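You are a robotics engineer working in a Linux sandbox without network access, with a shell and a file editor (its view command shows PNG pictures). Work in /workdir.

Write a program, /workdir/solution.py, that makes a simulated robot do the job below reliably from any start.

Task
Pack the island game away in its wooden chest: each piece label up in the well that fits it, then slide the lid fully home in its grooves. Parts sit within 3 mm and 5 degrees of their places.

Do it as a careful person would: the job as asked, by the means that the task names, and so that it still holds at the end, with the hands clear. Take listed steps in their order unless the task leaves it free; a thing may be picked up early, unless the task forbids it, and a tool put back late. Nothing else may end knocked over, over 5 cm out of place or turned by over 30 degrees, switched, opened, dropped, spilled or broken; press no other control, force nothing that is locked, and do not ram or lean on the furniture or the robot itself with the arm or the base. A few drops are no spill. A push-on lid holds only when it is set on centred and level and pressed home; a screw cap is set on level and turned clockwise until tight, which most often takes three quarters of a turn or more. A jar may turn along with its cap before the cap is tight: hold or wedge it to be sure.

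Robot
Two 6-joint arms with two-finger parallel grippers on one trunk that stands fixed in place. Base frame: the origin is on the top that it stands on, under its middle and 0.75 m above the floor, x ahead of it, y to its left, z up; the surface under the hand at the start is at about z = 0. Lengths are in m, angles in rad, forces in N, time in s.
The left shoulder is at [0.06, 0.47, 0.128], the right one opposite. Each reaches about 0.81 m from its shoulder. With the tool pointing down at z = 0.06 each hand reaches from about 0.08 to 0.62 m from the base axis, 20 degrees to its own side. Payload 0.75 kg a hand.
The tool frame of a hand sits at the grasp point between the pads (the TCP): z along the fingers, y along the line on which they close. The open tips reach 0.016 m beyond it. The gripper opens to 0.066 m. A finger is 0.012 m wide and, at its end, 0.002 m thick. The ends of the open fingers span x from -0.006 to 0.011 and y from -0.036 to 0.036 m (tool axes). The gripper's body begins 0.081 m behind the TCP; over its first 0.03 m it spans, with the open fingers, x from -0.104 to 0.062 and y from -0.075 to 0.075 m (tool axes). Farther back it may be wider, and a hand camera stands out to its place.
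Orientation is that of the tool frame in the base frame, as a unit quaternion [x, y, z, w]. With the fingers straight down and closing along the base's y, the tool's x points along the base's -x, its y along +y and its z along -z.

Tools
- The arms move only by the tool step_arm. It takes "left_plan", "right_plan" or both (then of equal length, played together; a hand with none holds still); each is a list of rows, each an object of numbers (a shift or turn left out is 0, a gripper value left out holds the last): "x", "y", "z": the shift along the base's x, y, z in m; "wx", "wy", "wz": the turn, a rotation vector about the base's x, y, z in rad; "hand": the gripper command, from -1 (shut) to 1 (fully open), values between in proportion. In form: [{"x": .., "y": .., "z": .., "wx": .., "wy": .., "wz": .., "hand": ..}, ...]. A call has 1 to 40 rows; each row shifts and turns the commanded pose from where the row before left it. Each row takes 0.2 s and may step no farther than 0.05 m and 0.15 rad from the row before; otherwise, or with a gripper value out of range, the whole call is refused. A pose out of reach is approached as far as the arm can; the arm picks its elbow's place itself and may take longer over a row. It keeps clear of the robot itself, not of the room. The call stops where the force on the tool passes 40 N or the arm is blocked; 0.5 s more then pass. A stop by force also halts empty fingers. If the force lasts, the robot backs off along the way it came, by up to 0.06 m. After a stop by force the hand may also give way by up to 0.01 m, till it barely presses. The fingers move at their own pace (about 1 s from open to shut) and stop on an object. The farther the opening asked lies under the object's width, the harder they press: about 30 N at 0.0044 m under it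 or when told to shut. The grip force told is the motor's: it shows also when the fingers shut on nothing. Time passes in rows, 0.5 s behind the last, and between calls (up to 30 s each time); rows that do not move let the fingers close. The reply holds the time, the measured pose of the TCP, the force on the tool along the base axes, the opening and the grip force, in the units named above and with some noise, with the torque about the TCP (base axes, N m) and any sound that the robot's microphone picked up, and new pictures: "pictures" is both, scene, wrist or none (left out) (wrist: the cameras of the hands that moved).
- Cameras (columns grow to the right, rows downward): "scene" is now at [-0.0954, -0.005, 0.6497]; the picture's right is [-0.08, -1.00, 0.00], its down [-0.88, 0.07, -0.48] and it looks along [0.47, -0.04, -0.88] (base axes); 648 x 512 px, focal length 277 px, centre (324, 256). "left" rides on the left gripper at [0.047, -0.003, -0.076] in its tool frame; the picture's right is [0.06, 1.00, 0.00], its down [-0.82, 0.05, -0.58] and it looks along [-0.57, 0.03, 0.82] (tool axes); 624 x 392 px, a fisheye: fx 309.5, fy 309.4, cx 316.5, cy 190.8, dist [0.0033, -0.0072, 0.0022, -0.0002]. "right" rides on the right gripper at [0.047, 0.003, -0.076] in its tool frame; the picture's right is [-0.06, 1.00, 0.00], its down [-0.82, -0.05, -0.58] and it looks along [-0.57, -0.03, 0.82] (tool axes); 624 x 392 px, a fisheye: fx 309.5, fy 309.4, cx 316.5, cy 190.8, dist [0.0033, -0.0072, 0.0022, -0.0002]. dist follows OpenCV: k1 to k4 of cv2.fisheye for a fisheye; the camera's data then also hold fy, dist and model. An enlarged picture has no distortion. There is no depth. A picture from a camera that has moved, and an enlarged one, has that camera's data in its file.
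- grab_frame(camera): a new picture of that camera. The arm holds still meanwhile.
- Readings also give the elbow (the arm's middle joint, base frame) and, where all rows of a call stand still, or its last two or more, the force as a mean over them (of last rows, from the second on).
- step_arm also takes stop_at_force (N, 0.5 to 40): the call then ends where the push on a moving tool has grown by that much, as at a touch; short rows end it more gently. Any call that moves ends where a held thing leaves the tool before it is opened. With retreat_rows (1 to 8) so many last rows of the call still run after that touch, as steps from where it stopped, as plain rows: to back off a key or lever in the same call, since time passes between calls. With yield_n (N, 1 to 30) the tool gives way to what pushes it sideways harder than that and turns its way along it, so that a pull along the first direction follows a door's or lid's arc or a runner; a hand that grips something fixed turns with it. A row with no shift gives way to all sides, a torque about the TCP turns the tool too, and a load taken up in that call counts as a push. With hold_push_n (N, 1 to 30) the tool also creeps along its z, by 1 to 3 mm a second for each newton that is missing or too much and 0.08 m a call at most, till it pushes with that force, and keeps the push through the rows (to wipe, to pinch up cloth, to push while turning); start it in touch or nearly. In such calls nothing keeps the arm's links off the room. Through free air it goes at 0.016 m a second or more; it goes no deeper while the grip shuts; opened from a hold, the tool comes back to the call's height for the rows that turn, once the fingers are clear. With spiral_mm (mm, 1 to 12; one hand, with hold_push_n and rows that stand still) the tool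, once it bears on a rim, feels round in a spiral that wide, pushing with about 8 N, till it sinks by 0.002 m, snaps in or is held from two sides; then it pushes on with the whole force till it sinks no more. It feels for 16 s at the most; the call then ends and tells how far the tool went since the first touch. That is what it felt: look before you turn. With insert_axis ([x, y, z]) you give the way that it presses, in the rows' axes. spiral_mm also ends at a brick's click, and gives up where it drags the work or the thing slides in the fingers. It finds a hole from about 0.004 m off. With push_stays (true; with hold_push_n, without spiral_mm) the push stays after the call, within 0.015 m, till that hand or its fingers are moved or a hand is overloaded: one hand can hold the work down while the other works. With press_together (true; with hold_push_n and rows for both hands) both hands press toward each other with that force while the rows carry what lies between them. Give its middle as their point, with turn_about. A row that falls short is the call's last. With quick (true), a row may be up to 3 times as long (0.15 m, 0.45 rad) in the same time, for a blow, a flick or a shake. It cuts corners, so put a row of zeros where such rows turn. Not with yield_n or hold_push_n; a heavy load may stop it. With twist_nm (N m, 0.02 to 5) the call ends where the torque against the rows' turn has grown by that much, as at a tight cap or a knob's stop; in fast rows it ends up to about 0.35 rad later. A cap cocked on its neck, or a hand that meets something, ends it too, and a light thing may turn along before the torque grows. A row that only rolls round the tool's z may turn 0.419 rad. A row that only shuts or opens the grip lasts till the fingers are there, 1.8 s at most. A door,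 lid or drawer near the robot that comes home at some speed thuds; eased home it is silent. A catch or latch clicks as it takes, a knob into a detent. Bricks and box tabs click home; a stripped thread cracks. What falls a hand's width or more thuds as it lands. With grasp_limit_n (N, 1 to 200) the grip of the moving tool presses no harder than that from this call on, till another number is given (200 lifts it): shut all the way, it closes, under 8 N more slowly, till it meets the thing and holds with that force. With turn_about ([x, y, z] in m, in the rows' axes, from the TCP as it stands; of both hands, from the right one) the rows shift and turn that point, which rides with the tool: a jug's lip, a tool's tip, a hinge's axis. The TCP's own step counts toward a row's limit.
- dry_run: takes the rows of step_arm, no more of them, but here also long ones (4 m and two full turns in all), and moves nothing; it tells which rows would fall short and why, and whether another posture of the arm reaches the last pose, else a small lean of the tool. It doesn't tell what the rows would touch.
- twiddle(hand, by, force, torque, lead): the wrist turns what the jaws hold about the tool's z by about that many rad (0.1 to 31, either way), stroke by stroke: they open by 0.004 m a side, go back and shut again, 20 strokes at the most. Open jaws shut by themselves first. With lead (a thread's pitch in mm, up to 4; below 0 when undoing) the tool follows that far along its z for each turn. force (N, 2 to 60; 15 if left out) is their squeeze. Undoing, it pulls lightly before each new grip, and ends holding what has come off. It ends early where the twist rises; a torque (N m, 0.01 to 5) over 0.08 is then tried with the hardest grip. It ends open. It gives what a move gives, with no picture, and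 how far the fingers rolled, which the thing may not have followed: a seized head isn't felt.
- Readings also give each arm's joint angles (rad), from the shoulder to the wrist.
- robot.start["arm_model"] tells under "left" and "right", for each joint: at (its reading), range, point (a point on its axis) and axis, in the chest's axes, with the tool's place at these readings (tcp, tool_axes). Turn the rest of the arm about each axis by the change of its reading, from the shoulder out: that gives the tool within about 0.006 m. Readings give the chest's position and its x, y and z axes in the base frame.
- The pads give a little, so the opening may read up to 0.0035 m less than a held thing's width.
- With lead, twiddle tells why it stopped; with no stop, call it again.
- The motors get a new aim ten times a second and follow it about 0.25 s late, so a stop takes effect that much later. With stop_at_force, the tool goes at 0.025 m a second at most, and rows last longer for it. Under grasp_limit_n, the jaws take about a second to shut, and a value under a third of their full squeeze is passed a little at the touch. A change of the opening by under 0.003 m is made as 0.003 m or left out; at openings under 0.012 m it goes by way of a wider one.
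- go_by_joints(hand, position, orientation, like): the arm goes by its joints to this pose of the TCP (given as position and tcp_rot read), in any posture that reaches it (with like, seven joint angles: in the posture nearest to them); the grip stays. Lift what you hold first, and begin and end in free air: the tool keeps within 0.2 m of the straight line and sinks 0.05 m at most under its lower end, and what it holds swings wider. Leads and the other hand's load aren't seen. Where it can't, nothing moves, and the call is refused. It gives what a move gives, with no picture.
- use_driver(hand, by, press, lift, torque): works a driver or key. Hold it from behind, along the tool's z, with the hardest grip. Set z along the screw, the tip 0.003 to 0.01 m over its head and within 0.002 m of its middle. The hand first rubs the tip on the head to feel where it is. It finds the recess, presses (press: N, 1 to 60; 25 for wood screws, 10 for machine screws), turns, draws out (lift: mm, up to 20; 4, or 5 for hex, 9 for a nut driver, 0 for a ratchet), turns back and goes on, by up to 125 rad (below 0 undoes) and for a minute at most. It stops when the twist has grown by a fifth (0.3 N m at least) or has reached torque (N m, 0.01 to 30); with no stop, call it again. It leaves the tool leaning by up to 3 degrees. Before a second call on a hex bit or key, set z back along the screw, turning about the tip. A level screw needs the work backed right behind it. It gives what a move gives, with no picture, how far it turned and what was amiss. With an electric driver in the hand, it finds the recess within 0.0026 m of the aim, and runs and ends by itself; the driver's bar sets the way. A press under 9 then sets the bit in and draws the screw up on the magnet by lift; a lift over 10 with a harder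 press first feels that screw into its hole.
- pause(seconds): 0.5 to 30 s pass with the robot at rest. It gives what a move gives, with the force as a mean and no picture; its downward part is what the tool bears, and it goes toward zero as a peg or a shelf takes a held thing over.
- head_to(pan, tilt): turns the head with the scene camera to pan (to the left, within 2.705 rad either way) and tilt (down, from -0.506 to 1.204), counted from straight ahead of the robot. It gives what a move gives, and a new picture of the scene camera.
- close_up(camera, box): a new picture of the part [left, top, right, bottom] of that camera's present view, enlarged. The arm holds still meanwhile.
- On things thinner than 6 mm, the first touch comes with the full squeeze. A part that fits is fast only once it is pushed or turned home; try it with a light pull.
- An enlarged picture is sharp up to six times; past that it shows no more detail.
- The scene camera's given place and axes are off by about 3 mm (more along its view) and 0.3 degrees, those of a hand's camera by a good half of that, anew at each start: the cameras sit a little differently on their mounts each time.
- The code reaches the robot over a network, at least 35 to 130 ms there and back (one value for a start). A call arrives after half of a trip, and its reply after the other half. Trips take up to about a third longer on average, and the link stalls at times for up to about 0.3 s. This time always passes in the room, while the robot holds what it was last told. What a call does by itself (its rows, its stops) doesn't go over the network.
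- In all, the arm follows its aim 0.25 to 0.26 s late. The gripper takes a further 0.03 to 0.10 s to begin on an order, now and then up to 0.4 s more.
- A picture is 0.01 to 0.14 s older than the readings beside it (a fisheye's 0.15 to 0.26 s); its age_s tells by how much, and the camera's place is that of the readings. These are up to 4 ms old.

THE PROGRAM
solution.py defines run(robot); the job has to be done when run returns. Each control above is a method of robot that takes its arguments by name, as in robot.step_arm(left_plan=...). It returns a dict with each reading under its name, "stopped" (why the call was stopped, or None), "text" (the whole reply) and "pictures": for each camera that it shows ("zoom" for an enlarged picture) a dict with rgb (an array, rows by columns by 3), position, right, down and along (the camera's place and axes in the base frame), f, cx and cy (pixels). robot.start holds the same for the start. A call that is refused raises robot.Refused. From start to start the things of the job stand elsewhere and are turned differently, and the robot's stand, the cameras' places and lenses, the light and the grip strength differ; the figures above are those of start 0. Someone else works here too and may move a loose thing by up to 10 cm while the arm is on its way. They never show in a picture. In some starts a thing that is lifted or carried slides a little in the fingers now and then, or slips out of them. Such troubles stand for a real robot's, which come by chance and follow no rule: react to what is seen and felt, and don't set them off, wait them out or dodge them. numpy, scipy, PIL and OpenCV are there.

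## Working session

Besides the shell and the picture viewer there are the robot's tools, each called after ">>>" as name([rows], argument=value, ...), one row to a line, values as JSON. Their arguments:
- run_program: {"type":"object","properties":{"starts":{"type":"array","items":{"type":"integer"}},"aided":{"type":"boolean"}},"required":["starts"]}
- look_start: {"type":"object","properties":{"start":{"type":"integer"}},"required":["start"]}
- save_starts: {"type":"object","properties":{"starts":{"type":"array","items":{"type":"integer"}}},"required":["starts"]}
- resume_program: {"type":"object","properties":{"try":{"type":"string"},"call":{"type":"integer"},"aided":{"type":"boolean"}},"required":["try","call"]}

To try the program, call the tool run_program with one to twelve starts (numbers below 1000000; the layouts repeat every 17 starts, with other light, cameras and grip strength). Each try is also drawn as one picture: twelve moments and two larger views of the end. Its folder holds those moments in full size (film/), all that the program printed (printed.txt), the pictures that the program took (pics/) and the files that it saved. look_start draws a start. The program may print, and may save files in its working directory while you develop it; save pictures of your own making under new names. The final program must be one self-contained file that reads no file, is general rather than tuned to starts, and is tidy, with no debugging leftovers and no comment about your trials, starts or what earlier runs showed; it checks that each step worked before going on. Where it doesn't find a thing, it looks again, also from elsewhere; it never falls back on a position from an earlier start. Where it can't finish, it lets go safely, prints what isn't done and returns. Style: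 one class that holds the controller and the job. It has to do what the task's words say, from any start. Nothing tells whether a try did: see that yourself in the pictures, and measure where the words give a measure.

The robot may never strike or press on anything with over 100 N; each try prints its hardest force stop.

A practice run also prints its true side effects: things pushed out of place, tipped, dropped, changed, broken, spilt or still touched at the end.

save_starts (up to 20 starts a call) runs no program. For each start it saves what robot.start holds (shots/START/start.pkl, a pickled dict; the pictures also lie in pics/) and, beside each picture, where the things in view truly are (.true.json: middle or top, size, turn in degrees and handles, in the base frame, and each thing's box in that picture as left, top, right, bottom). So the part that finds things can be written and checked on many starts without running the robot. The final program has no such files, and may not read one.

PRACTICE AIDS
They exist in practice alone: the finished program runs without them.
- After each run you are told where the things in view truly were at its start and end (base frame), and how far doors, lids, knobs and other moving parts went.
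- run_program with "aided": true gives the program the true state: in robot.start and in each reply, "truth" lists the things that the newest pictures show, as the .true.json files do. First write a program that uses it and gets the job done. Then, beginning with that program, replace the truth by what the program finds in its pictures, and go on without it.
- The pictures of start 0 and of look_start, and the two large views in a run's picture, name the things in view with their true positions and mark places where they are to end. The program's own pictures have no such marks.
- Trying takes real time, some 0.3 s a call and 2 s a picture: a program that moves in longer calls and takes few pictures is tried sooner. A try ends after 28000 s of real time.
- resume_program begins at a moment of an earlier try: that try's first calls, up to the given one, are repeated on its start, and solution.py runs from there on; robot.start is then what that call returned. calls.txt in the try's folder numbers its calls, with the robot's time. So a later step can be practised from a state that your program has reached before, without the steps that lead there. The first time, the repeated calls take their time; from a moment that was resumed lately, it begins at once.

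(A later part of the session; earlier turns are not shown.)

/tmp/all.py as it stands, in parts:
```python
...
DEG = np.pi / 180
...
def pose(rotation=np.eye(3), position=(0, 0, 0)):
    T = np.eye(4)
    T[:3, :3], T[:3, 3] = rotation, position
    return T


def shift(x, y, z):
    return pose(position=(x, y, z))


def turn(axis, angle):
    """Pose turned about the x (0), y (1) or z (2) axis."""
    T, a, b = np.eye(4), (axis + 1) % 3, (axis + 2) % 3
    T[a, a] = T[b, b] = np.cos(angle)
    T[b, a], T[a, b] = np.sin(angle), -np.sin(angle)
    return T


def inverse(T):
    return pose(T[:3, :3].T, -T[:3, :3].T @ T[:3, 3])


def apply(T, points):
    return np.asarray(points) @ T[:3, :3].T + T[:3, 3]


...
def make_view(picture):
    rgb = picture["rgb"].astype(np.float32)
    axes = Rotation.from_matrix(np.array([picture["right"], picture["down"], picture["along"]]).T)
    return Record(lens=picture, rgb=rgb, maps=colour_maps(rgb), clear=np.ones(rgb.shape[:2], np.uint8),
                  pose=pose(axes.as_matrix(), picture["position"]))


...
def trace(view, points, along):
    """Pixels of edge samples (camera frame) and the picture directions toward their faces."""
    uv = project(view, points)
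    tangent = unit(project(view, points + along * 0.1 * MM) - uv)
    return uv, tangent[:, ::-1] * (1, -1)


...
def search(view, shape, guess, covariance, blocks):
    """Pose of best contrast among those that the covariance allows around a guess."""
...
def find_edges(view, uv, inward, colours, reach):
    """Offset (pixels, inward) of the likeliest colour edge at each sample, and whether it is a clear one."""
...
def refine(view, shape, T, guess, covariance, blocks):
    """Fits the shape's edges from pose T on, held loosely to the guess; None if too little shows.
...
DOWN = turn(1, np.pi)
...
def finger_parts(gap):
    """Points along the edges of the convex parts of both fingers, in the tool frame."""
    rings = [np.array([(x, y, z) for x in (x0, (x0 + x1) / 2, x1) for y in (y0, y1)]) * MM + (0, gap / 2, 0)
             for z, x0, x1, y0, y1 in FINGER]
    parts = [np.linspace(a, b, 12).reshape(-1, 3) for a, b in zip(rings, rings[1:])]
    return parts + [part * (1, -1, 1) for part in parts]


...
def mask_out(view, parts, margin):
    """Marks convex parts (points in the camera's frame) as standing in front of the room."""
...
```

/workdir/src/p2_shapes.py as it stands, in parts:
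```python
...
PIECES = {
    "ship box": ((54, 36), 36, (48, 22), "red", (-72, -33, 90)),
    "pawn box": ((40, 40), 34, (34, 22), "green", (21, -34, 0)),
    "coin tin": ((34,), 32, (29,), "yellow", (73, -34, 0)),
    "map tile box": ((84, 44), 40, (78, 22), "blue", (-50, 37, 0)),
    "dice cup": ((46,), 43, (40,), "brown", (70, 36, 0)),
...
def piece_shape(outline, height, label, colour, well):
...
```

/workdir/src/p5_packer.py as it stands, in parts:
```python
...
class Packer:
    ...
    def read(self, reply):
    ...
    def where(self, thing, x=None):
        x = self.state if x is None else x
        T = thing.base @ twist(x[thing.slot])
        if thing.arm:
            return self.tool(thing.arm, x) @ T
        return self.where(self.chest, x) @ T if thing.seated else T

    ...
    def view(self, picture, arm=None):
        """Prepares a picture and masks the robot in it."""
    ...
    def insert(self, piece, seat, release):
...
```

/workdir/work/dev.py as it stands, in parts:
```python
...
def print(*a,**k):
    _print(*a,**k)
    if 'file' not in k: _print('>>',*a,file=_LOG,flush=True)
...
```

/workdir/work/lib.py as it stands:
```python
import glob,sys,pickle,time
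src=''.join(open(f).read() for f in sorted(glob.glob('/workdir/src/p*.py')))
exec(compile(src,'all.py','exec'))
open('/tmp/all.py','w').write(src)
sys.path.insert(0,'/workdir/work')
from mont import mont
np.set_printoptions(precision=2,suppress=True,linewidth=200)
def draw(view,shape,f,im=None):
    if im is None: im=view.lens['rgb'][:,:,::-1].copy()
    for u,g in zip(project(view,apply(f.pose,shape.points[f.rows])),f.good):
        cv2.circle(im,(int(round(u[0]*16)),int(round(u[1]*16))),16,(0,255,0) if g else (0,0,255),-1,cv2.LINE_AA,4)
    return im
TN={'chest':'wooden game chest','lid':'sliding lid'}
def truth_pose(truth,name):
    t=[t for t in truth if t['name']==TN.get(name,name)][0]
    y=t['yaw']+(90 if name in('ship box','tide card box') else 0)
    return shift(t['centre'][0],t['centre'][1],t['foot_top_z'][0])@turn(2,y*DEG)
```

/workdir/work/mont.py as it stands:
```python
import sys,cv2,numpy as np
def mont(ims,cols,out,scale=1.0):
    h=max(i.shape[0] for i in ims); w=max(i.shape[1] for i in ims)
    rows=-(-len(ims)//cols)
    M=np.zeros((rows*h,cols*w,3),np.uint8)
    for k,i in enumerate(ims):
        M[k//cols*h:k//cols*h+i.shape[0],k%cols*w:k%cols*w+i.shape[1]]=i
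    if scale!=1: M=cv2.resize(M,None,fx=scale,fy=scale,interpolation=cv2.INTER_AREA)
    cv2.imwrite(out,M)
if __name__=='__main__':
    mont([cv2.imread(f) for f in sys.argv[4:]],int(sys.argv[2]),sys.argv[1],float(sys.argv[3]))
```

```bash
cd /workdir && for s in 0 1 2; do echo == $s; grep -E "PICK|held gap|INSERT|DONE|>>|PUT" runs/011_start$s/dev.txt | cut -c1-130 | head -36; done
```

```text
== 0
#10 t34 PICK ship box left lean -0 w 36 cost 0.4 onward 1.9 q [-0.5  0.1  2.1 -0.   1.   1.3]
#14 t44   held gap 34.0 force 30.1 grip err [ 0.  -1.8  1.5 -0.3 -0.2 -0.1]
#14 t44 INSERT ship box release 0 q [-1.1  0.6  1.3 -0.   1.3 -1. ]
#35 t77   DONE ship box [ 0.1  1.2 -0.9 -0.   0.5 -0.1]
#35 t77 PICK pawn box left lean 20 w 40 cost 0.9 onward 0.2 q [-1.1  0.   2.3  0.4  0.7 -1. ]
#39 t87   held gap 38.0 force 29.6 grip err [-1.1 -0.1 -0.1 -0.3  0.2  0.1]
#39 t87 INSERT pawn box release 0 q [-1.3  0.8  0.9  0.3  1.3 -1.3]
#58 t116   DONE pawn box [-0.7  0.9 -1.   0.9 -0.1 -0.1]
#60 t130 PICK coin tin right lean -0 w 34 cost 0.3 onward 0.0 q [ 0.5 -0.2  2.4 -0.1  0.9 -0.1]
#65 t141   held gap 32.5 force 30.1 grip err [-0.2 -0.3  0.4  0.1 -0.1  0.2]
#65 t141 INSERT coin tin release 0 q [ 1.   0.4  1.7 -0.1  1.1 -0.1]
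#83 t167   DONE coin tin [-0.2  0.  -2.1 -1.6  1.1  2.8]
#84 t174 PICK map tile box left lean 40 w 44 cost 2.4 onward 2.0 q [-0.8  1.   0.8  0.6  1.  -1.1]
#89 t188   held gap 43.3 force 30.3 grip err [-0.5  0.2  0.6 -0.2 -0.2  0.1]
#89 t188 PUT DOWN map tile box [149.4 -50.    0. ]
#94 t201 PICK map tile box left lean 0 w 44 cost 0.4 onward 1.4 q [-1.4  0.7  1.1 -0.   1.4 -0.3]
#98 t211   held gap 43.3 force 29.7 grip err [ 1.5 -0.1 -0.6  0.2  0.4 -0.1]
#98 t211 INSERT map tile box release 2 q [-1.   0.8  0.9 -0.   1.5  0.6]
>> the map tile box doesn't go into its well
#145 t266 INSERT map tile box release 0 q [-1.   0.8  0.9 -0.   1.5  0.7]
#172 t303   DONE map tile box [ 0.3  0.1 -0.3  0.4  0.  -0.2]
#172 t303 PICK dice cup left lean -0 w 46 cost 0.5 onward 0.6 q [-1.2  0.   2.2 -0.   1.   0.1]
>> missed the dice cup
#185 t323 PICK dice cup left lean -0 w 46 cost 0.5 onward 0.6 q [-1.2  0.   2.2 -0.   1.   0.2]
>> missed the dice cup
#199 t350 PICK dice cup left lean -0 w 46 cost 0.5 onward 0.6 q [-1.2  0.   2.2 -0.   1.   0.1]
>> missed the dice cup
#212 t376 PICK dice cup left lean -0 w 46 cost 0.5 onward 0.6 q [-1.2  0.   2.2 -0.   1.   0.1]
>> missed the dice cup
#225 t402 PICK dice cup left lean -0 w 46 cost 0.5 onward 0.6 q [-1.2  0.   2.2 -0.   1.   0.1]
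>> missed the dice cup
#238 t428 PICK dice cup left lean -0 w 46 cost 0.5 onward 0.6 q [-1.2  0.   2.2 -0.   1.   0.1]
>> missed the dice cup
#243 t445 PICK tide card box left lean -0 w 21 cost 0.3 onward 0.1 q [-0.2  0.7  1.2 -0.   1.3  1.1]
>> the tide card box is not where it was
#252 t458 PICK tide card box left lean -0 w 21 cost 0.3 onward 0.1 q [-0.3  0.6  1.2 -0.   1.3  1.1]
== 1
#10 t33 PICK ship box left lean 0 w 36 cost 0.4 onward 1.9 q [-0.3  0.7  1.1  0.   1.3 -1.1]
>> the ship box has moved
#11 t40 PICK ship box left lean 0 w 36 cost 0.4 onward 1.9 q [-0.2  0.8  1.   0.1  1.3 -1. ]
#15 t48   held gap 34.4 force 19.8 grip err [ 0.7  1.   0.4  0.   0.  -0.1]
#15 t48 INSERT ship box release 4 q [-1.1  0.5  1.4  0.1  1.2  2. ]
#47 t95   DONE ship box [-0.1  0.5 -0.6  0.6 -0.2 -0.3]
#47 t95 PICK pawn box left lean 20 w 40 cost 0.9 onward 0.1 q [-0.6  0.8  1.1 -0.2  1.   0.7]
#52 t108   held gap 38.4 force 19.7 grip err [-1.8  1.3 -3.6 -0.4 -0.7  0. ]
#52 t108 INSERT pawn box release 0 q [-1.3  0.8  1.   0.4  1.3 -1.4]
#70 t135   DONE pawn box [ 0.4  1.3 -0.3  1.2  0.1 -0.2]
#72 t151 PICK coin tin right lean 0 w 34 cost 0.4 onward 0.0 q [1.2 0.3 1.9 0.  1.  1. ]
#76 t160   held gap 32.8 force 20.4 grip err [ 0.9  0.2 -0.5 -0.2  0.4 -0.1]
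#76 t160 INSERT coin tin release 0 q [ 1.   0.4  1.7  0.   1.1 -0.5]
#95 t188   DONE coin tin [-0.4  0.3 -0.8  0.1  1.  -2.8]
#96 t195 PICK map tile box left lean 0 w 44 cost 0.4 onward 1.1 q [-0.9  0.3  1.8  0.   1.  -0.1]
#100 t207   held gap 43.2 force 20.0 grip err [ 0.2  0.9  1.6 -0.3 -0.   0.1]
#100 t207 INSERT map tile box release 4 q [-1.1  0.7  1.   0.   1.3  0.5]
#118 t234   DONE map tile box [ 0.3  0.  -0.2 -0.6  0.  -0.2]
#118 t234 PICK dice cup left lean -0 w 46 cost 0.5 onward 0.6 q [-1.4 -0.1  2.3  0.   0.9 -0. ]
>> missed the dice cup
#131 t254 PICK dice cup left lean -0 w 46 cost 0.5 onward 0.6 q [-1.4 -0.1  2.3  0.   0.9  0. ]
>> missed the dice cup
#144 t281 PICK dice cup left lean -0 w 46 cost 0.5 onward 0.6 q [-1.4 -0.1  2.3  0.   0.9 -0.1]
>> missed the dice cup
#158 t309 PICK dice cup left lean -0 w 46 cost 0.5 onward 0.6 q [-1.4 -0.1  2.3  0.   0.9 -0. ]
>> missed the dice cup
#171 t335 PICK dice cup left lean -0 w 46 cost 0.5 onward 0.6 q [-1.4 -0.1  2.3  0.   0.9  0.1]
>> missed the dice cup
#184 t362 PICK dice cup left lean -0 w 46 cost 0.5 onward 0.6 q [-1.4 -0.1  2.3  0.   0.9  0. ]
>> missed the dice cup
#189 t380 PICK tide card box left lean 0 w 21 cost 0.3 onward 0.1 q [-0.6  0.4  1.6  0.   1.1 -1.6]
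>> missed the tide card box
#204 t403 PICK tide card box left lean -0 w 21 cost 0.3 onward 0.1 q [-0.7  0.4  1.6  0.   1.1  1.6]
>> missed the tide card box
#217 t430 PICK tide card box left lean -0 w 21 cost 0.3 onward 0.1 q [-0.7  0.4  1.6  0.   1.1  1.6]
>> missed the tide card box
== 2
#10 t33 PICK ship box left lean 40 w 54 cost 2.4 onward 2.4 q [-0.8  0.9  0.9  0.4  0.7 -0.7]
#14 t42   held gap 51.7 force 32.3 grip err [-0.3  1.8  0.6  0.1 -0.2  0.6]
#14 t42 PUT DOWN ship box [100. -75.   0.]
#19 t55 PICK ship box left lean 0 w 36 cost 0.4 onward 1.9 q [-1.5  0.8  1.  -0.   1.3 -1. ]
#24 t67   held gap 34.0 force 32.8 grip err [ 0.1 -1.3 -1.2  0.2  0.2  0.1]
#24 t67 INSERT ship box release 2 q [-1.1  0.6  1.4 -0.   1.2 -1. ]
#45 t96   DONE ship box [-0.2 -0.5 -0.8  0.1 -0.7  0. ]
#45 t96 PICK pawn box left lean 10 w 40 cost 0.5 onward 0.2 q [-1.1 -0.6  2.8 -0.1  0.7  0.5]
#49 t107   held gap 35.9 force 30.0 grip err [-0.5 -0.3  0.3 -0.2  0.3 -0.2]
#49 t107 INSERT pawn box release 0 q [-1.2  0.8  0.9  0.1  1.3 -1.2]
#68 t137   DONE pawn box [ -0.5  -0.7  -0.    0.4 -14.    0.1]
#70 t151 PICK coin tin right lean -0 w 34 cost 0.3 onward 0.0 q [0.8 0.1 2.1 0.  0.9 0. ]
#75 t161   held gap 32.5 force 32.8 grip err [ 0.   1.1  1.3 -0.5  0.2 -0. ]
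#75 t161 INSERT coin tin release 0 q [ 1.   0.4  1.7  0.   1.1 -0.5]
#91 t185   DONE coin tin [ 0.4 -1.7 -2.5 -2.6 -0.8  0.9]
#92 t192 PICK map tile box left lean 0 w 44 cost 0.5 onward 1.2 q [-0.5 -0.   2.3 -0.   0.9 -1.2]
#96 t203   held gap 43.2 force 32.7 grip err [-0.3  1.4  0.8 -0.2 -0.3 -0.4]
#96 t203 INSERT map tile box release 0 q [-1.   0.7  1.  -0.   1.3 -2.5]
#120 t235   DONE map tile box [ 0.6  0.5  0.1 -0.3  0.1 -0.3]
#120 t235 PICK dice cup left lean 0 w 46 cost 0.5 onward 0.6 q [-0.3  0.7  1.1 -0.   1.3  0.1]
>> missed the dice cup
#134 t255 PICK dice cup left lean 0 w 46 cost 0.5 onward 0.6 q [-0.3  0.7  1.1 -0.   1.3 -0. ]
>> missed the dice cup
#149 t278 PICK dice cup left lean 0 w 46 cost 0.5 onward 0.6 q [-0.3  0.7  1.1 -0.   1.3 -0.1]
>> missed the dice cup
#163 t300 PICK dice cup left lean 0 w 46 cost 0.5 onward 0.6 q [-0.4  0.7  1.1 -0.   1.3 -0. ]
>> missed the dice cup
#176 t321 PICK dice cup left lean 0 w 46 cost 0.5 onward 0.6 q [-0.3  0.7  1.1 -0.   1.3 -0.1]
>> missed the dice cup
#191 t344 PICK dice cup left lean 0 w 46 cost 0.5 onward 0.6 q [-0.3  0.7  1.1 -0.   1.3 -0.1]
>> missed the dice cup
#196 t358 PICK tide card box left lean 0 w 21 cost 0.2 onward 0.1 q [-0.2 -0.4  2.6 -0.   0.9 -0.8]
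>> the tide card box is not where it was
#205 t369 PICK tide card box left lean 0 w 21 cost 0.2 onward 0.1 q [-0.2 -0.4  2.6 -0.   0.9 -0.7]
>> the tide card box is not where it was
#214 t383 PICK tide card box left lean 0 w 21 cost 0.2 onward 0.1 q [-0.2 -0.4  2.6 -0.   0.9 -0.8]
```

```bash
cd /workdir && cat > work/calls.py <<'E'
import sys,pickle,numpy as np
np.set_printoptions(precision=1,suppress=True,linewidth=200)
log=pickle.load(open('/workdir/runs/%s/log.pkl'%sys.argv[1],'rb'))
a,b=int(sys.argv[2]),int(sys.argv[3]); name_t=sys.argv[4] if len(sys.argv)>4 else None
for n,name,kw,r in log:
    if a<=n<=b and 'left_position' in r:
        s='right' if 'right_plan' in kw else 'left'
        rows=kw.get(s+'_plan',[])
        tr=[(t['centre'],t['tilt'],t['yaw']) for t in r.get('truth',None) or [] if name_t and t['name']==name_t]
        print('#%d'%n,name[:4],s[0],len(rows),'hand',[round(x['hand'],2) for x in rows if 'hand' in x],'p',np.array(r[s+'_position'])*1e3,'F',np.array(r[s+'_wrist_force']),'gap %.1f'%(r[s+'_finger_gap']*1e3),'gf',r[s+'_gripper_force'],tr or '',[(k,r[k]) for k in r if 'sound' in k or 'heard' in k] or '')
E
python3 work/calls.py 011_start0 172 190 'dice cup'; python3 work/calls.py 011_start0 238 246 'dice cup'; echo; python3 work/calls.py 011_start2 46 68 'pawn box'
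```

```text
#172 step l 7 hand [] p [366.8  12.3  93.3] F [-2.   2.7 -1.2] gap 48.3 gf 0.0 [([0.159, 0.19, 0.022], 0, 34.0)] 
#173 step l 19 hand [0.88] p [161.6 198.4 113.9] F [0.  0.4 0.6] gap 62.3 gf 0.1 [([0.159, 0.19, 0.022], 0, 34.0)] 
#174 step l 5 hand [] p [163.7 194.9  70.2] F [1.  0.  1.7] gap 62.3 gf 0.0 [([0.159, 0.19, 0.022], 0, 34.0)] 
#175 step l 4 hand [] p [165.  193.3  47.5] F [ 0.4 -0.5  2.6] gap 62.3 gf 0.2 [([0.159, 0.19, 0.022], 0, 34.0)] 
#176 step l 1 hand [-1.0] p [165.  193.7  47. ] F [-0.1 -0.5 13.8] gap 40.3 gf 29.2 [([0.16, 0.19, 0.022], 0, 34.0)] 
#177 step l 1 hand [0.88] p [165.  193.9  46.8] F [0.7 0.9 1.7] gap 62.3 gf 0.0 [([0.16, 0.19, 0.022], 0, 34.0)] 
#178 step l 34 hand [] p [264.4 609.9 201.6] F [0.2 0.  1.4] gap 62.3 gf 0.0 [([0.16, 0.19, 0.022], 0, 34.0)] 
#179 head l 0 hand [] p [264.2 609.8 201.2] F [0.3 0.1 2. ] gap 62.3 gf 0.1 [([0.16, 0.19, 0.022], 0, 34.0)] 
#186 step l 33 hand [0.88] p [163.1 197.2  98.8] F [ 0.6 -0.5  2.5] gap 62.3 gf 0.0 [([0.16, 0.19, 0.022], 0, 34.0)] 
#187 step l 4 hand [] p [166.8 194.8  69. ] F [-1.   0.2  2.6] gap 62.3 gf 0.0 [([0.16, 0.19, 0.022], 0, 34.0)] 
#188 step l 4 hand [] p [164.5 194.   50.3] F [ 1.  -0.8  1.2] gap 62.3 gf 0.0 [([0.16, 0.19, 0.022], 0, 34.0)] 
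#189 step l 2 hand [] p [165.7 195.   47.8] F [ 0.1 -0.1  1.6] gap 62.3 gf 0.1 [([0.16, 0.19, 0.022], 0, 34.0)] 
#190 step l 1 hand [-1.0] p [165.7 195.2  47.3] F [-0.3  0.2 10.2] gap 40.3 gf 28.8 [([0.161, 0.19, 0.022], 0, 34.0)] 
#239 step l 33 hand [0.88] p [168.  198.4  99. ] F [ 0.1 -0.9  3. ] gap 62.3 gf 0.0 [([0.164, 0.191, 0.022], 0, 33.0)] 
#240 step l 4 hand [] p [168.  196.   69.6] F [ 1.5 -1.3  3.5] gap 62.3 gf 0.1 [([0.164, 0.191, 0.022], 0, 33.0)] 
#241 step l 4 hand [] p [169.9 195.6  47.4] F [ 0.  -0.4  0.7] gap 62.3 gf 0.2 [([0.164, 0.191, 0.022], 0, 33.0)] 
#242 step l 1 hand [-1.0] p [169.8 196.   46.4] F [-1.9 -0.1  4.2] gap 40.3 gf 30.0 [([0.165, 0.192, 0.022], 0, 33.0)] 
#243 step l 1 hand [0.88] p [169.8 196.1  46.3] F [-0.2  1.3  0.1] gap 62.3 gf 0.0 [([0.165, 0.192, 0.022], 0, 33.0)] 
#244 step l 23 hand [0.12] p [553.9 340.5  95.1] F [ 0.7 -1.4  0.7] gap 40.5 gf 25.7 [([0.553, 0.34, 0.07], 1, 30.0)] 
#245 step l 25 hand [] p [267.7 615.5 208.4] F [1.2 0.3 1.4] gap 40.5 gf 25.9 [([0.264, 0.621, 0.182], 2, 142.0)] 
#246 head l 0 hand [] p [267.8 615.4 207.9] F [ 1.1  0.3 -0.4] gap 40.5 gf 26.3 [([0.264, 0.621, 0.181], 2, 142.0)] 

#46 step l 23 hand [0.7] p [125.1 316.9 107. ] F [0.1 0.3 2.5] gap 55.9 gf 0.1 [([0.128, 0.32, 0.017], 0, -87.0)] 
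#47 step l 6 hand [] p [125.  314.2  59. ] F [-0.4  0.4  1.6] gap 55.9 gf 0.1 [([0.128, 0.32, 0.017], 0, -87.0)] 
#48 step l 4 hand [] p [124.6 312.1  37.9] F [ 1.  -0.8  2.9] gap 55.9 gf 0.1 [([0.128, 0.32, 0.017], 0, -87.0)] 
#49 step l 1 hand [-1.0] p [124.4 312.7  37.1] F [-1.2  2.  12.6] gap 35.9 gf 30.0 [([0.127, 0.32, 0.017], 0, -87.0)] 
#50 step l 31 hand [] p [283.6 -60.6 106.4] F [ 3.2 -7.7  0.7] gap 35.9 gf 30.2 [([0.285, -0.055, 0.088], 2, -3.0)] 
#51 step l 9 hand [] p [286.2 -52.5  65.7] F [-1.3  1.6 -0.2] gap 35.9 gf 30.2 [([0.286, -0.047, 0.047], 4, -2.0)] 
#52 step l 1 hand [] p [285.8 -52.7  65.4] F [-2.5  7.6 -1.4] gap 35.9 gf 29.9 [([0.285, -0.047, 0.047], 4, -2.0)] 
#53 step l 1 hand [] p [285.1 -53.   64.7] F [-1.4  3.6 -0.5] gap 35.9 gf 30.7 [([0.285, -0.048, 0.046], 4, -2.0)] 
#54 step l 2 hand [] p [283.2 -54.   62.1] F [-1.8  4.4 -0.5] gap 35.9 gf 30.2 [([0.283, -0.049, 0.044], 4, -2.0)] 
#55 step l 1 hand [] p [283.1 -54.1  61.1] F [-3.   7.  -1.6] gap 35.9 gf 30.0 [([0.283, -0.049, 0.043], 4, -2.0)] 
#56 step l 1 hand [] p [283.6 -55.   61.1] F [-3.5  7.3 -1.4] gap 35.9 gf 30.6 [([0.283, -0.05, 0.043], 4, -2.0)] 
#57 step l 2 hand [] p [283.7 -55.1  61.3] F [-1.9  6.1 -1.1] gap 35.9 gf 30.1 [([0.283, -0.05, 0.043], 4, -3.0)] 
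#58 step l 1 hand [] p [285.5 -54.4  61.3] F [-1.1  4.4 -0.5] gap 35.9 gf 30.5 [([0.285, -0.049, 0.043], 4, -3.0)] 
#59 step l 1 hand [] p [285.9 -54.5  61.2] F [-0.3 -2.8  0.7] gap 35.9 gf 30.2 [([0.286, -0.049, 0.043], 4, -3.0)] 
#60 step l 2 hand [] p [286.  -54.6  60.8] F [ 1.7 -2.7  1.7] gap 35.9 gf 30.5 [([0.285, -0.049, 0.043], 4, -3.0)] 
#61 step l 1 hand [] p [283.8 -54.   58.6] F [ 1.4 -3.9  1.2] gap 35.9 gf 30.4 [([0.283, -0.049, 0.04], 4, -3.0)] 
#62 step l 1 hand [] p [283.8 -53.7  56.1] F [ 1.  -4.6  1.3] gap 35.9 gf 30.2 [([0.283, -0.048, 0.038], 4, -3.0)] 
#63 step l 2 hand [] p [283.8 -54.   54.5] F [ 1.1 -3.7  6.5] gap 35.9 gf 30.3 [([0.283, -0.048, 0.036], 4, -3.0)] 
#64 step l 1 hand [] p [283.9 -54.   54.4] F [ 1.6 -2.9  9.6] gap 35.9 gf 30.5 [([0.283, -0.049, 0.036], 4, -3.0)] 
#65 step l 1 hand [] p [284.1 -54.2  54.4] F [ 1.2 -3.  10.8] gap 35.9 gf 30.0 [([0.284, -0.049, 0.036], 4, -3.0)] 
#66 step l 2 hand [] p [284.2 -54.4  54.4] F [ 2.  -3.2  9.5] gap 35.9 gf 30.2 [([0.284, -0.049, 0.036], 4, -3.0)] 
#67 step l 1 hand [0.24] p [284.1 -54.   51.1] F [ 1.6 -3.3  1.6] gap 41.0 gf 0.4 [([0.289, -0.048, 0.029], 24, -4.0)] 
#68 step l 7 hand [] p [286.3 -57.8 110.1] F [-2.8  5.2 -1.9] gap 41.0 gf 0.1 [([0.289, -0.048, 0.029], 24, -3.0)] 
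```

```bash
cd /workdir/runs; ls 011_start0/v1[78]*.jpg 011_start0/v24*; ls 011_start2/v0[4-6]*
```

```text
011_start0/v170.jpg
011_start0/v172.jpg
011_start0/v173.jpg
011_start0/v174.jpg
011_start0/v186.jpg
011_start0/v187.jpg
011_start0/v240.jpg
011_start0/v244.jpg
011_start2/v041.jpg
011_start2/v043.jpg
011_start2/v045.jpg
011_start2/v046.jpg
011_start2/v047.jpg
011_start2/v050.jpg
011_start2/v051.jpg
011_start2/v054.jpg
011_start2/v057.jpg
011_start2/v060.jpg
011_start2/v063.jpg
011_start2/v066.jpg
011_start2/v068.jpg
```

```bash
cd /workdir/runs; sed -n '/#45 .*PICK/,/#70 /p' 011_start2/dev.txt | cut -c1-150 | grep -v "see left chest"; python3 ../work/mont.py /tmp/m.png 2 1.3 011_start2/v047.jpg 011_start2/v051.jpg 011_start2/v066.jpg 011_start2/v068.jpg
```

```text
#45 t96 PICK pawn box left lean 10 w 40 cost 0.5 onward 0.2 q [-1.1 -0.6  2.8 -0.1  0.7  0.5]
#46 t102   see left pawn box  OK sup 0.94 con 0.69 n92 surp 2 inn [-2.2 -4.7  1.4] [-0.8 -0.3  0.3] vs truth [-1.4  0.3  2. ] tilt 0
#47 t104   see left pawn box  OK sup 0.81 con 0.69 n92 surp 1 inn [ 0.2 -0.8 -0.8] [ 0.1 -0.  -0. ] vs truth [-1.5  0.1  1.3] tilt 0
#49 t107   held gap 35.9 force 30.0 grip err [-0.5 -0.3  0.3 -0.2  0.3 -0.2]
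#49 t107 INSERT pawn box release 0 q [-1.2  0.8  0.9  0.1  1.3 -1.2]
#50 t114   see left pawn box held OK sup 0.63 con 0.55 n78 surp 10 inn [ 4.  -0.2 -3.9] [ 0.1 -2.5 -0.2] vs truth [ 7.2  4.9 -7.5] tilt 2
#51 t117   see left pawn box held OK sup 0.60 con 0.55 n78 surp 9 inn [ 0.7 -0.5 -1.5] [-0.7 -0.3 -0.3] vs truth [ 5.5 -0.3 -3.6] tilt 4
#51 t117   misfit off 2.48 h 20.0 tilt 0.1 xy -1.57 -1.77 yaw -0.45 F [-1.3  1.6 -0.2]
#52 t119   misfit off 2.11 h 19.7 tilt 0.1 xy -1.17 -1.66 yaw -0.35 F [-2.5  7.6 -1.4]
#53 t120   misfit off 1.49 h 19.0 tilt 0.1 xy -0.48 -1.35 yaw -0.23 F [-1.4  3.6 -0.5]
#54 t120   see left pawn box held OK sup 0.61 con 0.56 n78 surp 2 inn [ 0.3 -0.  -0.7] [-0.3 -0.  -0.1] vs truth [ 5.2  0.8 -4.8] tilt 4
#54 t120   misfit off 1.27 h 16.3 tilt 0.2 xy 1.24 -0.31 yaw 0.01 F [-1.8  4.4 -0.5]
#55 t122   misfit off 1.39 h 15.3 tilt 0.3 xy 1.33 -0.30 yaw 0.11 F [-3.   7.  -1.6]
#56 t123   misfit off 1.09 h 15.3 tilt 0.2 xy 0.83 0.66 yaw 0.12 F [-3.5  7.3 -1.4]
#57 t124   see left pawn box held OK sup 0.63 con 0.54 n78 surp 6 inn [ 0.7 -0.  -0.6] [-0.4 -0.1 -0.1] vs truth [ 5.8  0.7 -4.6] tilt 4
#57 t124   misfit off 1.32 h 15.4 tilt 0.2 xy 0.81 1.01 yaw 0.14 F [-1.9  6.1 -1.1]
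#58 t125   misfit off 1.13 h 15.4 tilt 0.1 xy -1.06 0.29 yaw 0.14 F [-1.1  4.4 -0.5]
#59 t126   misfit off 1.54 h 15.2 tilt 0.1 xy -1.45 0.38 yaw 0.14 F [-0.3 -2.8  0.7]
#60 t127   see left pawn box held OK sup 0.63 con 0.55 n78 surp 2 inn [ 0.1  0.1 -0.4] [-0.1  0.1  0. ] vs truth [ 6.1  0.3 -5.2] tilt 4
#60 t127   misfit off 1.82 h 14.8 tilt 0.1 xy -1.70 0.52 yaw 0.14 F [ 1.7 -2.7  1.7]
#61 t128   misfit off 0.69 h 12.7 tilt 0.4 xy 0.56 -0.28 yaw 0.24 F [ 1.4 -3.9  1.2]
#62 t129   misfit off 0.85 h 10.2 tilt 0.4 xy 0.56 -0.57 yaw 0.24 F [ 1.  -4.6  1.3]
#63 t130   see left pawn box held OK sup 0.68 con 0.58 n66 surp 3 inn [ 0.4 -0.1 -0.4] [-0.5 -0.1 -0.1] vs truth [ 5.9 -0.1 -4.5] tilt 4
#63 t130   misfit off 0.76 h 8.4 tilt 0.2 xy 0.63 -0.23 yaw 0.37 F [ 1.1 -3.7  6.5]
#64 t131   misfit off 0.54 h 8.3 tilt 0.3 xy 0.42 0.13 yaw 0.40 F [ 1.6 -2.9  9.6]
#65 t132   misfit off 0.45 h 8.3 tilt 0.3 xy 0.14 0.32 yaw 0.40 F [ 1.2 -3.  10.8]
#66 t133   see left pawn box held OK sup 0.70 con 0.61 n66 surp 5 inn [ 0.2 -0.4 -0.4] [-0.4  0.   0.1] vs truth [ 5.5  0.3 -4.7] tilt 4
#66 t133   misfit off 0.50 h 8.2 tilt 0.5 xy 0.04 0.40 yaw 0.40 F [ 2.  -3.2  9.5]
#68 t137   see left pawn box  OK sup 0.66 con 0.60 n72 surp 1 inn [ 0.9  0.8 -0.6] [ 0.6 14.2  0.1] vs truth [ 5.2  0.1 -6.5] tilt 24
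#68 t137   DONE pawn box [ -0.5  -0.7  -0.    0.4 -14.    0.1]
#70 t151   see right chest  OK sup 0.88 con 0.47 n355 surp 0 inn [-1.8  2.9  0.7] [ 1.1  0.4 -1.2] vs truth [1.3 0.7 0.1] tilt 0
```

View /tmp/m.png

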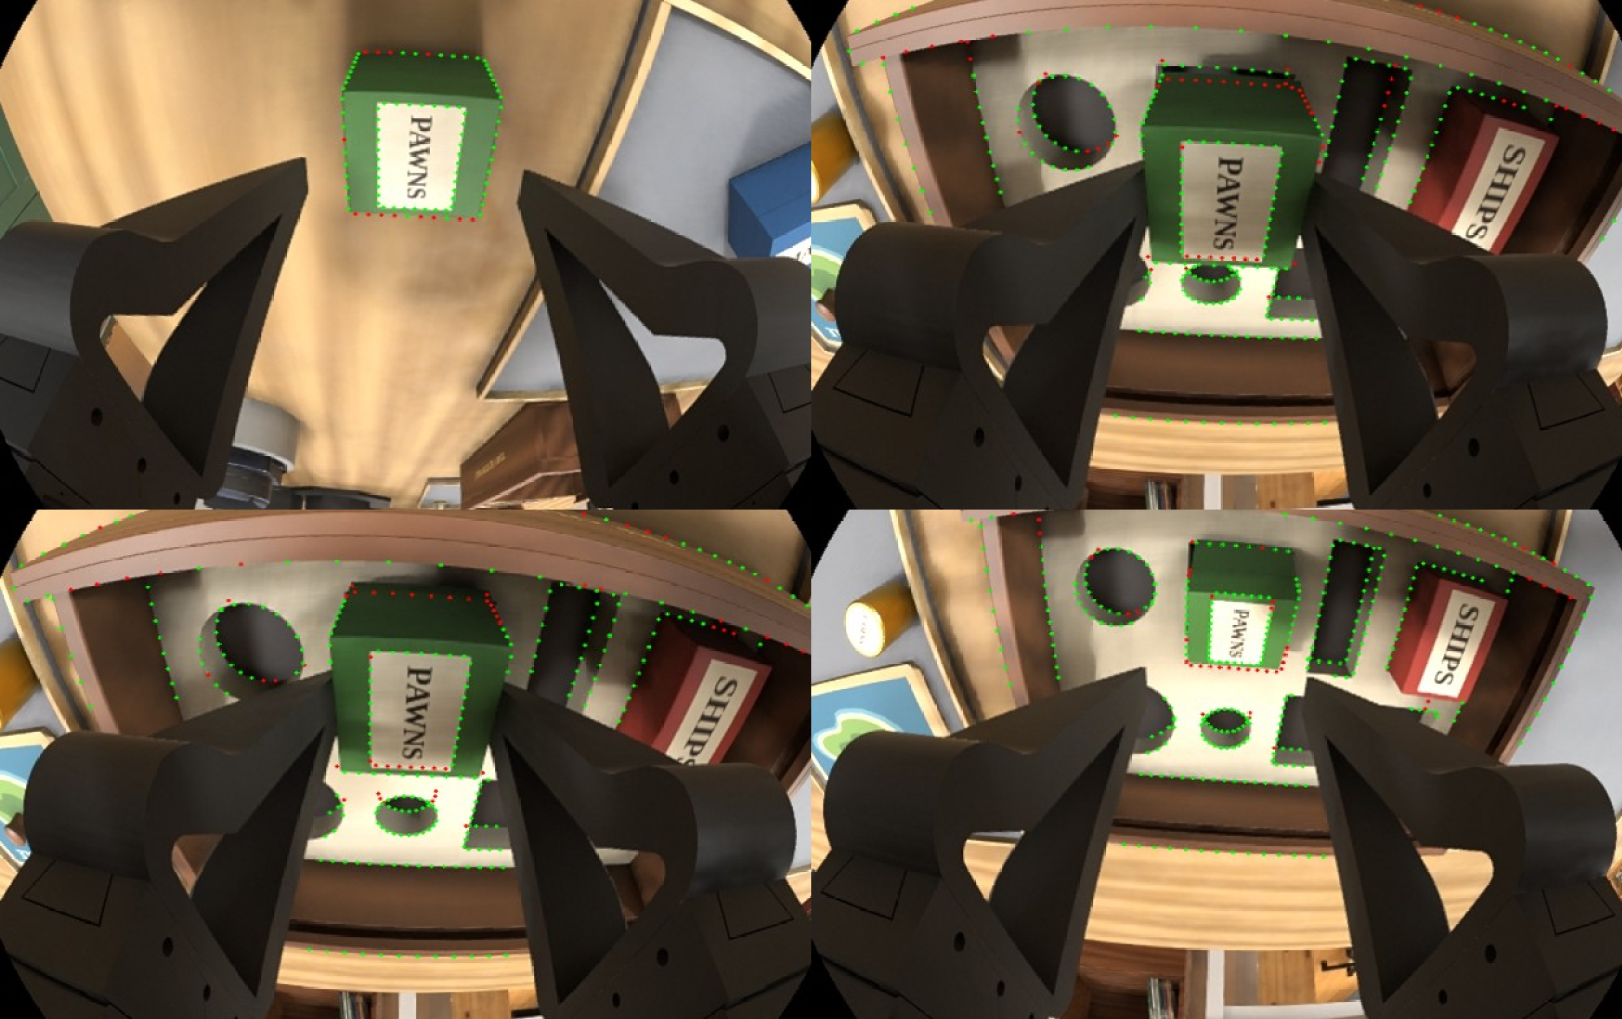

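```bash
cd /workdir && cat > work/t7.py <<'E'
exec(open('/workdir/work/lib.py').read())
import json,copy
from scipy.optimize import minimize
def load(run,no):
    """picture of my call number no"""
    log=pickle.load(open('/workdir/runs/%s/log.pkl'%run,'rb'))
    e=[e for e in log if e[0]==no][0]; r=e[3]; cam=list(r['pictures'])[0]; pic=dict(r['pictures'][cam])
    for f in glob.glob('/workdir/runs/%s/pics/*_%s.json'%(run,cam)):
        j=json.load(open(f))
        if 'position' in j and np.allclose(j['position'],pic['position'],atol=6e-5) and np.allclose(j['along'],pic['along'],atol=2e-3):
            pic['rgb']=cv2.imread(f[:-4]+'png')[:,:,::-1].copy(); return r,cam,pic
    raise Exception('no pic')
def scaled(shape,A):
    s=copy.copy(shape); s.points=shape.points@A.T; return s
if __name__=='__main__':
  ims=[]
  for run,no,name in (('011_start2',50,'pawn box'),('011_start0',244,'dice cup'),('011_start0',40,'pawn box'),('011_start2',25,'ship box')):
    r,cam,pic=load(run,no); view=make_view(pic)
    tool=pose(Rotation.from_quat(r[cam+'_tcp_rot']).as_matrix(),r[cam+'_position'])
    mask_out(view,[apply(inverse(view.pose)@tool,p) for p in finger_parts(r[cam+'_finger_gap'])],4)
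    shape=piece_shape(*PIECES[name]); H=shape.size[2]
    best=None
    for yaw in ((0,) if shape.round else (0,90)):
      for lean in (0,10,20):
        G=inverse(shift(0,0,H-0.005)@DOWN@turn(1,-lean*DEG)@shift(-0.004,0,-0.008))@turn(2,yaw*DEG)
        g=inverse(view.pose)@tool@G; cov=np.diag(np.r_[[3e-3]*3,[3*DEG]*3]**2)
        f=refine(view,shape,search(view,shape,g,cov,[]),g,cov,[])
        if f and (best is None or f.support>best[0].support): best=f,yaw,cov
    f0,yaw,cov=best; pin=0 if yaw else 1; w=shape.size[pin]; res=[]
    for sp in np.arange(0.86,1.011,0.02):
      for so in np.arange(0.98,1.121,0.02):
        d=np.ones(3); d[pin]=sp; d[1-pin]=so; s=scaled(shape,np.diag(d))
        f=refine(view,s,search(view,s,f0.pose,cov,[]),f0.pose,cov,[]); 
        uv,inw=trace(view,apply(f.pose,s.points[f.rows]),s.along[f.rows]@f.pose[:3,:3].T); off,cl=find_edges(view,uv,inw,s.colours[f.rows],2.0)
        res.append((np.mean(np.where(cl,np.minimum(abs(off),1.5),1.5)),f.support,sp,so,f,s))
    res.sort(key=lambda x:x[0])
    print(run,name,'gap',r[cam+'_finger_gap'],'ratio %.3f'%(r[cam+'_finger_gap']/w),'rigid sup %.2f'%f0.support)
    for x in res[:4]: print('   err %.2f sup %.2f sp %.2f so %.2f'%x[:4],'top in tool',apply(inverse(tool)@view.pose@x[4].pose,[0,0,H])*1e3)
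    ims.append(cv2.resize(draw(view,res[0][5],res[0][4])[20:260,180:450],None,fx=1.5,fy=1.5))
  mont(ims,4,'/tmp/m.png')
E
python3 work/t7.py
```

```text
011_start2 pawn box gap 0.0359 ratio 0.897 rigid sup 0.63
   err 0.38 sup 0.90 sp 0.96 so 1.02 top in tool [0.57 1.03 6.59]
   err 0.40 sup 0.93 sp 0.94 so 1.00 top in tool [1.55 0.95 4.75]
   err 0.42 sup 0.80 sp 0.94 so 0.98 top in tool [1.78 0.97 4.72]
   err 0.43 sup 0.82 sp 0.98 so 1.04 top in tool [-0.41  1.11  8.42]
011_start0 dice cup gap 0.0405 ratio 0.880 rigid sup 0.38
   err 0.52 sup 0.78 sp 0.94 so 1.04 top in tool [1.65 1.68 5.74]
   err 0.53 sup 0.73 sp 0.92 so 0.98 top in tool [3.27 1.66 4.09]
   err 0.53 sup 0.71 sp 0.98 so 1.10 top in tool [-0.59  1.76  9.75]
   err 0.54 sup 0.71 sp 0.90 so 0.98 top in tool [3.46 1.49 3.72]
011_start0 pawn box gap 0.038 ratio 0.950 rigid sup 0.89
   err 0.52 sup 0.92 sp 1.00 so 0.98 top in tool [2.23 1.75 6.01]
   err 0.53 sup 0.89 sp 1.00 so 1.00 top in tool [2.07 1.67 6.27]
   err 0.59 sup 0.89 sp 0.98 so 0.98 top in tool [2.98 1.59 4.55]
   err 0.60 sup 0.87 sp 1.00 so 1.02 top in tool [1.81 1.6  6.66]
011_start2 ship box gap 0.034 ratio 0.944 rigid sup 0.75
   err 0.40 sup 0.78 sp 0.98 so 0.98 top in tool [3.12 0.96 4.75]
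   err 0.42 sup 0.76 sp 1.00 so 1.00 top in tool [2.25 1.04 6.35]
   err 0.47 sup 0.92 sp 0.96 so 0.98 top in tool [3.32 0.94 3.9 ]
   err 0.48 sup 0.91 sp 1.00 so 1.02 top in tool [1.57 1.08 7.09]
```

View /tmp/m.png

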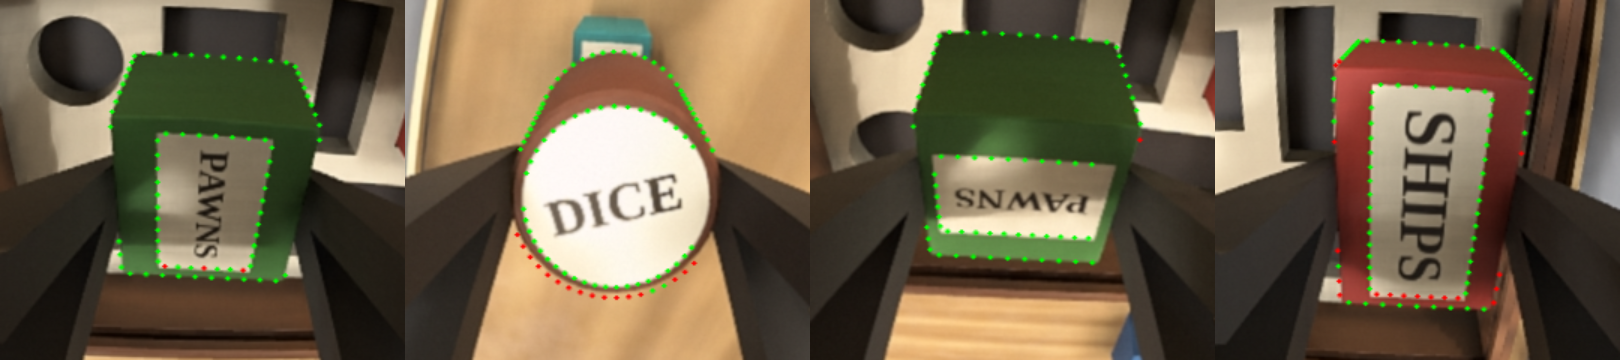

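```bash
cd /workdir && grep -h "see left dice" runs/011_start*/dev.txt | cut -c1-130 | head -5; python3 - <<'E'
import cv2,sys
sys.path.insert(0,'work')
from mont import mont
ims=[cv2.resize(cv2.imread(f)[0:220,200:440],None,fx=2,fy=2,interpolation=cv2.INTER_CUBIC) for f in ('runs/011_start0/v173.jpg','runs/011_start0/v174.jpg')]
import glob
exec(open('work/t7.py').read().split("if __name__")[0])
for run,no in (('011_start0',174),('011_start0',244)):
    r,cam,pic=load(run,no); ims.append(cv2.resize(pic['rgb'][0:220,200:440,::-1],None,fx=2,fy=2,interpolation=cv2.INTER_CUBIC))
mont(ims,4,'/tmp/m.png',0.85)
E
python3 - <<'E'
import json,glob
f=sorted(glob.glob('/workdir/shots/0/**/*scene*.true.json',recursive=True))[0]
j=json.load(open(f)); j=j if isinstance(j,list) else j.get('things',j)
for t in j: print({k:t[k] for k in t if k in('name','size','handles','foot_top_z')})
E
```

```text
#173 t308   see left dice cup  OK sup 0.82 con 0.69 n116 surp 0 inn [ 1.8 -1.7 -0.2] [ 0.  -0.2 -0.4] vs truth [6.9 2.  1.1] tilt 
#174 t310   see left dice cup  OK sup 0.77 con 0.69 n116 surp 1 inn [ 0.5 -0.3 -0.4] [ 0.   0.1 -1.7] vs truth [7.2 2.2 0.7] tilt 
#186 t335   see left dice cup  OK sup 0.79 con 0.69 n116 surp 0 inn [ 0.3 -0.  -0.7] [-0.  -0.   4.1] vs truth [7.1 2.6 1. ] tilt 
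#187 t336   see left dice cup  OK sup 0.74 con 0.69 n116 surp 2 inn [0.5 0.1 0.2] [ 0.  -0.1 -0. ] vs truth [7.2 2.6 0.8] tilt 0
#200 t362   see left dice cup  OK sup 0.81 con 0.69 n116 surp 0 inn [ 0.1  0.2 -0.7] [ 0.2 -0.1  3.5] vs truth [6.8 2.8 1.5] tilt 
{'name': 'wooden game chest', 'size': [0.226, 0.166, 0.064], 'foot_top_z': [0.0, 0.064]}
{'name': 'map tile box', 'size': [0.084, 0.044, 0.04], 'foot_top_z': [0.0, 0.04]}
{'name': 'dice cup', 'size': [0.046, 0.046, 0.043], 'foot_top_z': [0.0, 0.043]}
{'name': 'sand timer', 'size': [0.024, 0.024, 0.044], 'foot_top_z': [0.0, 0.044]}
{'name': 'ship box', 'size': [0.036, 0.054, 0.036], 'foot_top_z': [0.005, 0.041]}
{'name': 'tide card box', 'size': [0.021, 0.062, 0.044], 'foot_top_z': [0.0, 0.044]}
{'name': 'pawn box', 'size': [0.04, 0.04, 0.034], 'foot_top_z': [0.005, 0.039]}
{'name': 'coin tin', 'size': [0.034, 0.034, 0.032], 'foot_top_z': [0.005, 0.037]}
{'name': 'sliding lid', 'size': [0.221, 0.156, 0.024], 'foot_top_z': [0.005, 0.029]}
{'name': 'parts tray', 'size': [0.27, 0.29, 0.012], 'foot_top_z': [0.0, 0.012]}
{'name': 'parts tray', 'size': [0.27, 0.29, 0.012], 'foot_top_z': [0.0, 0.012]}
```

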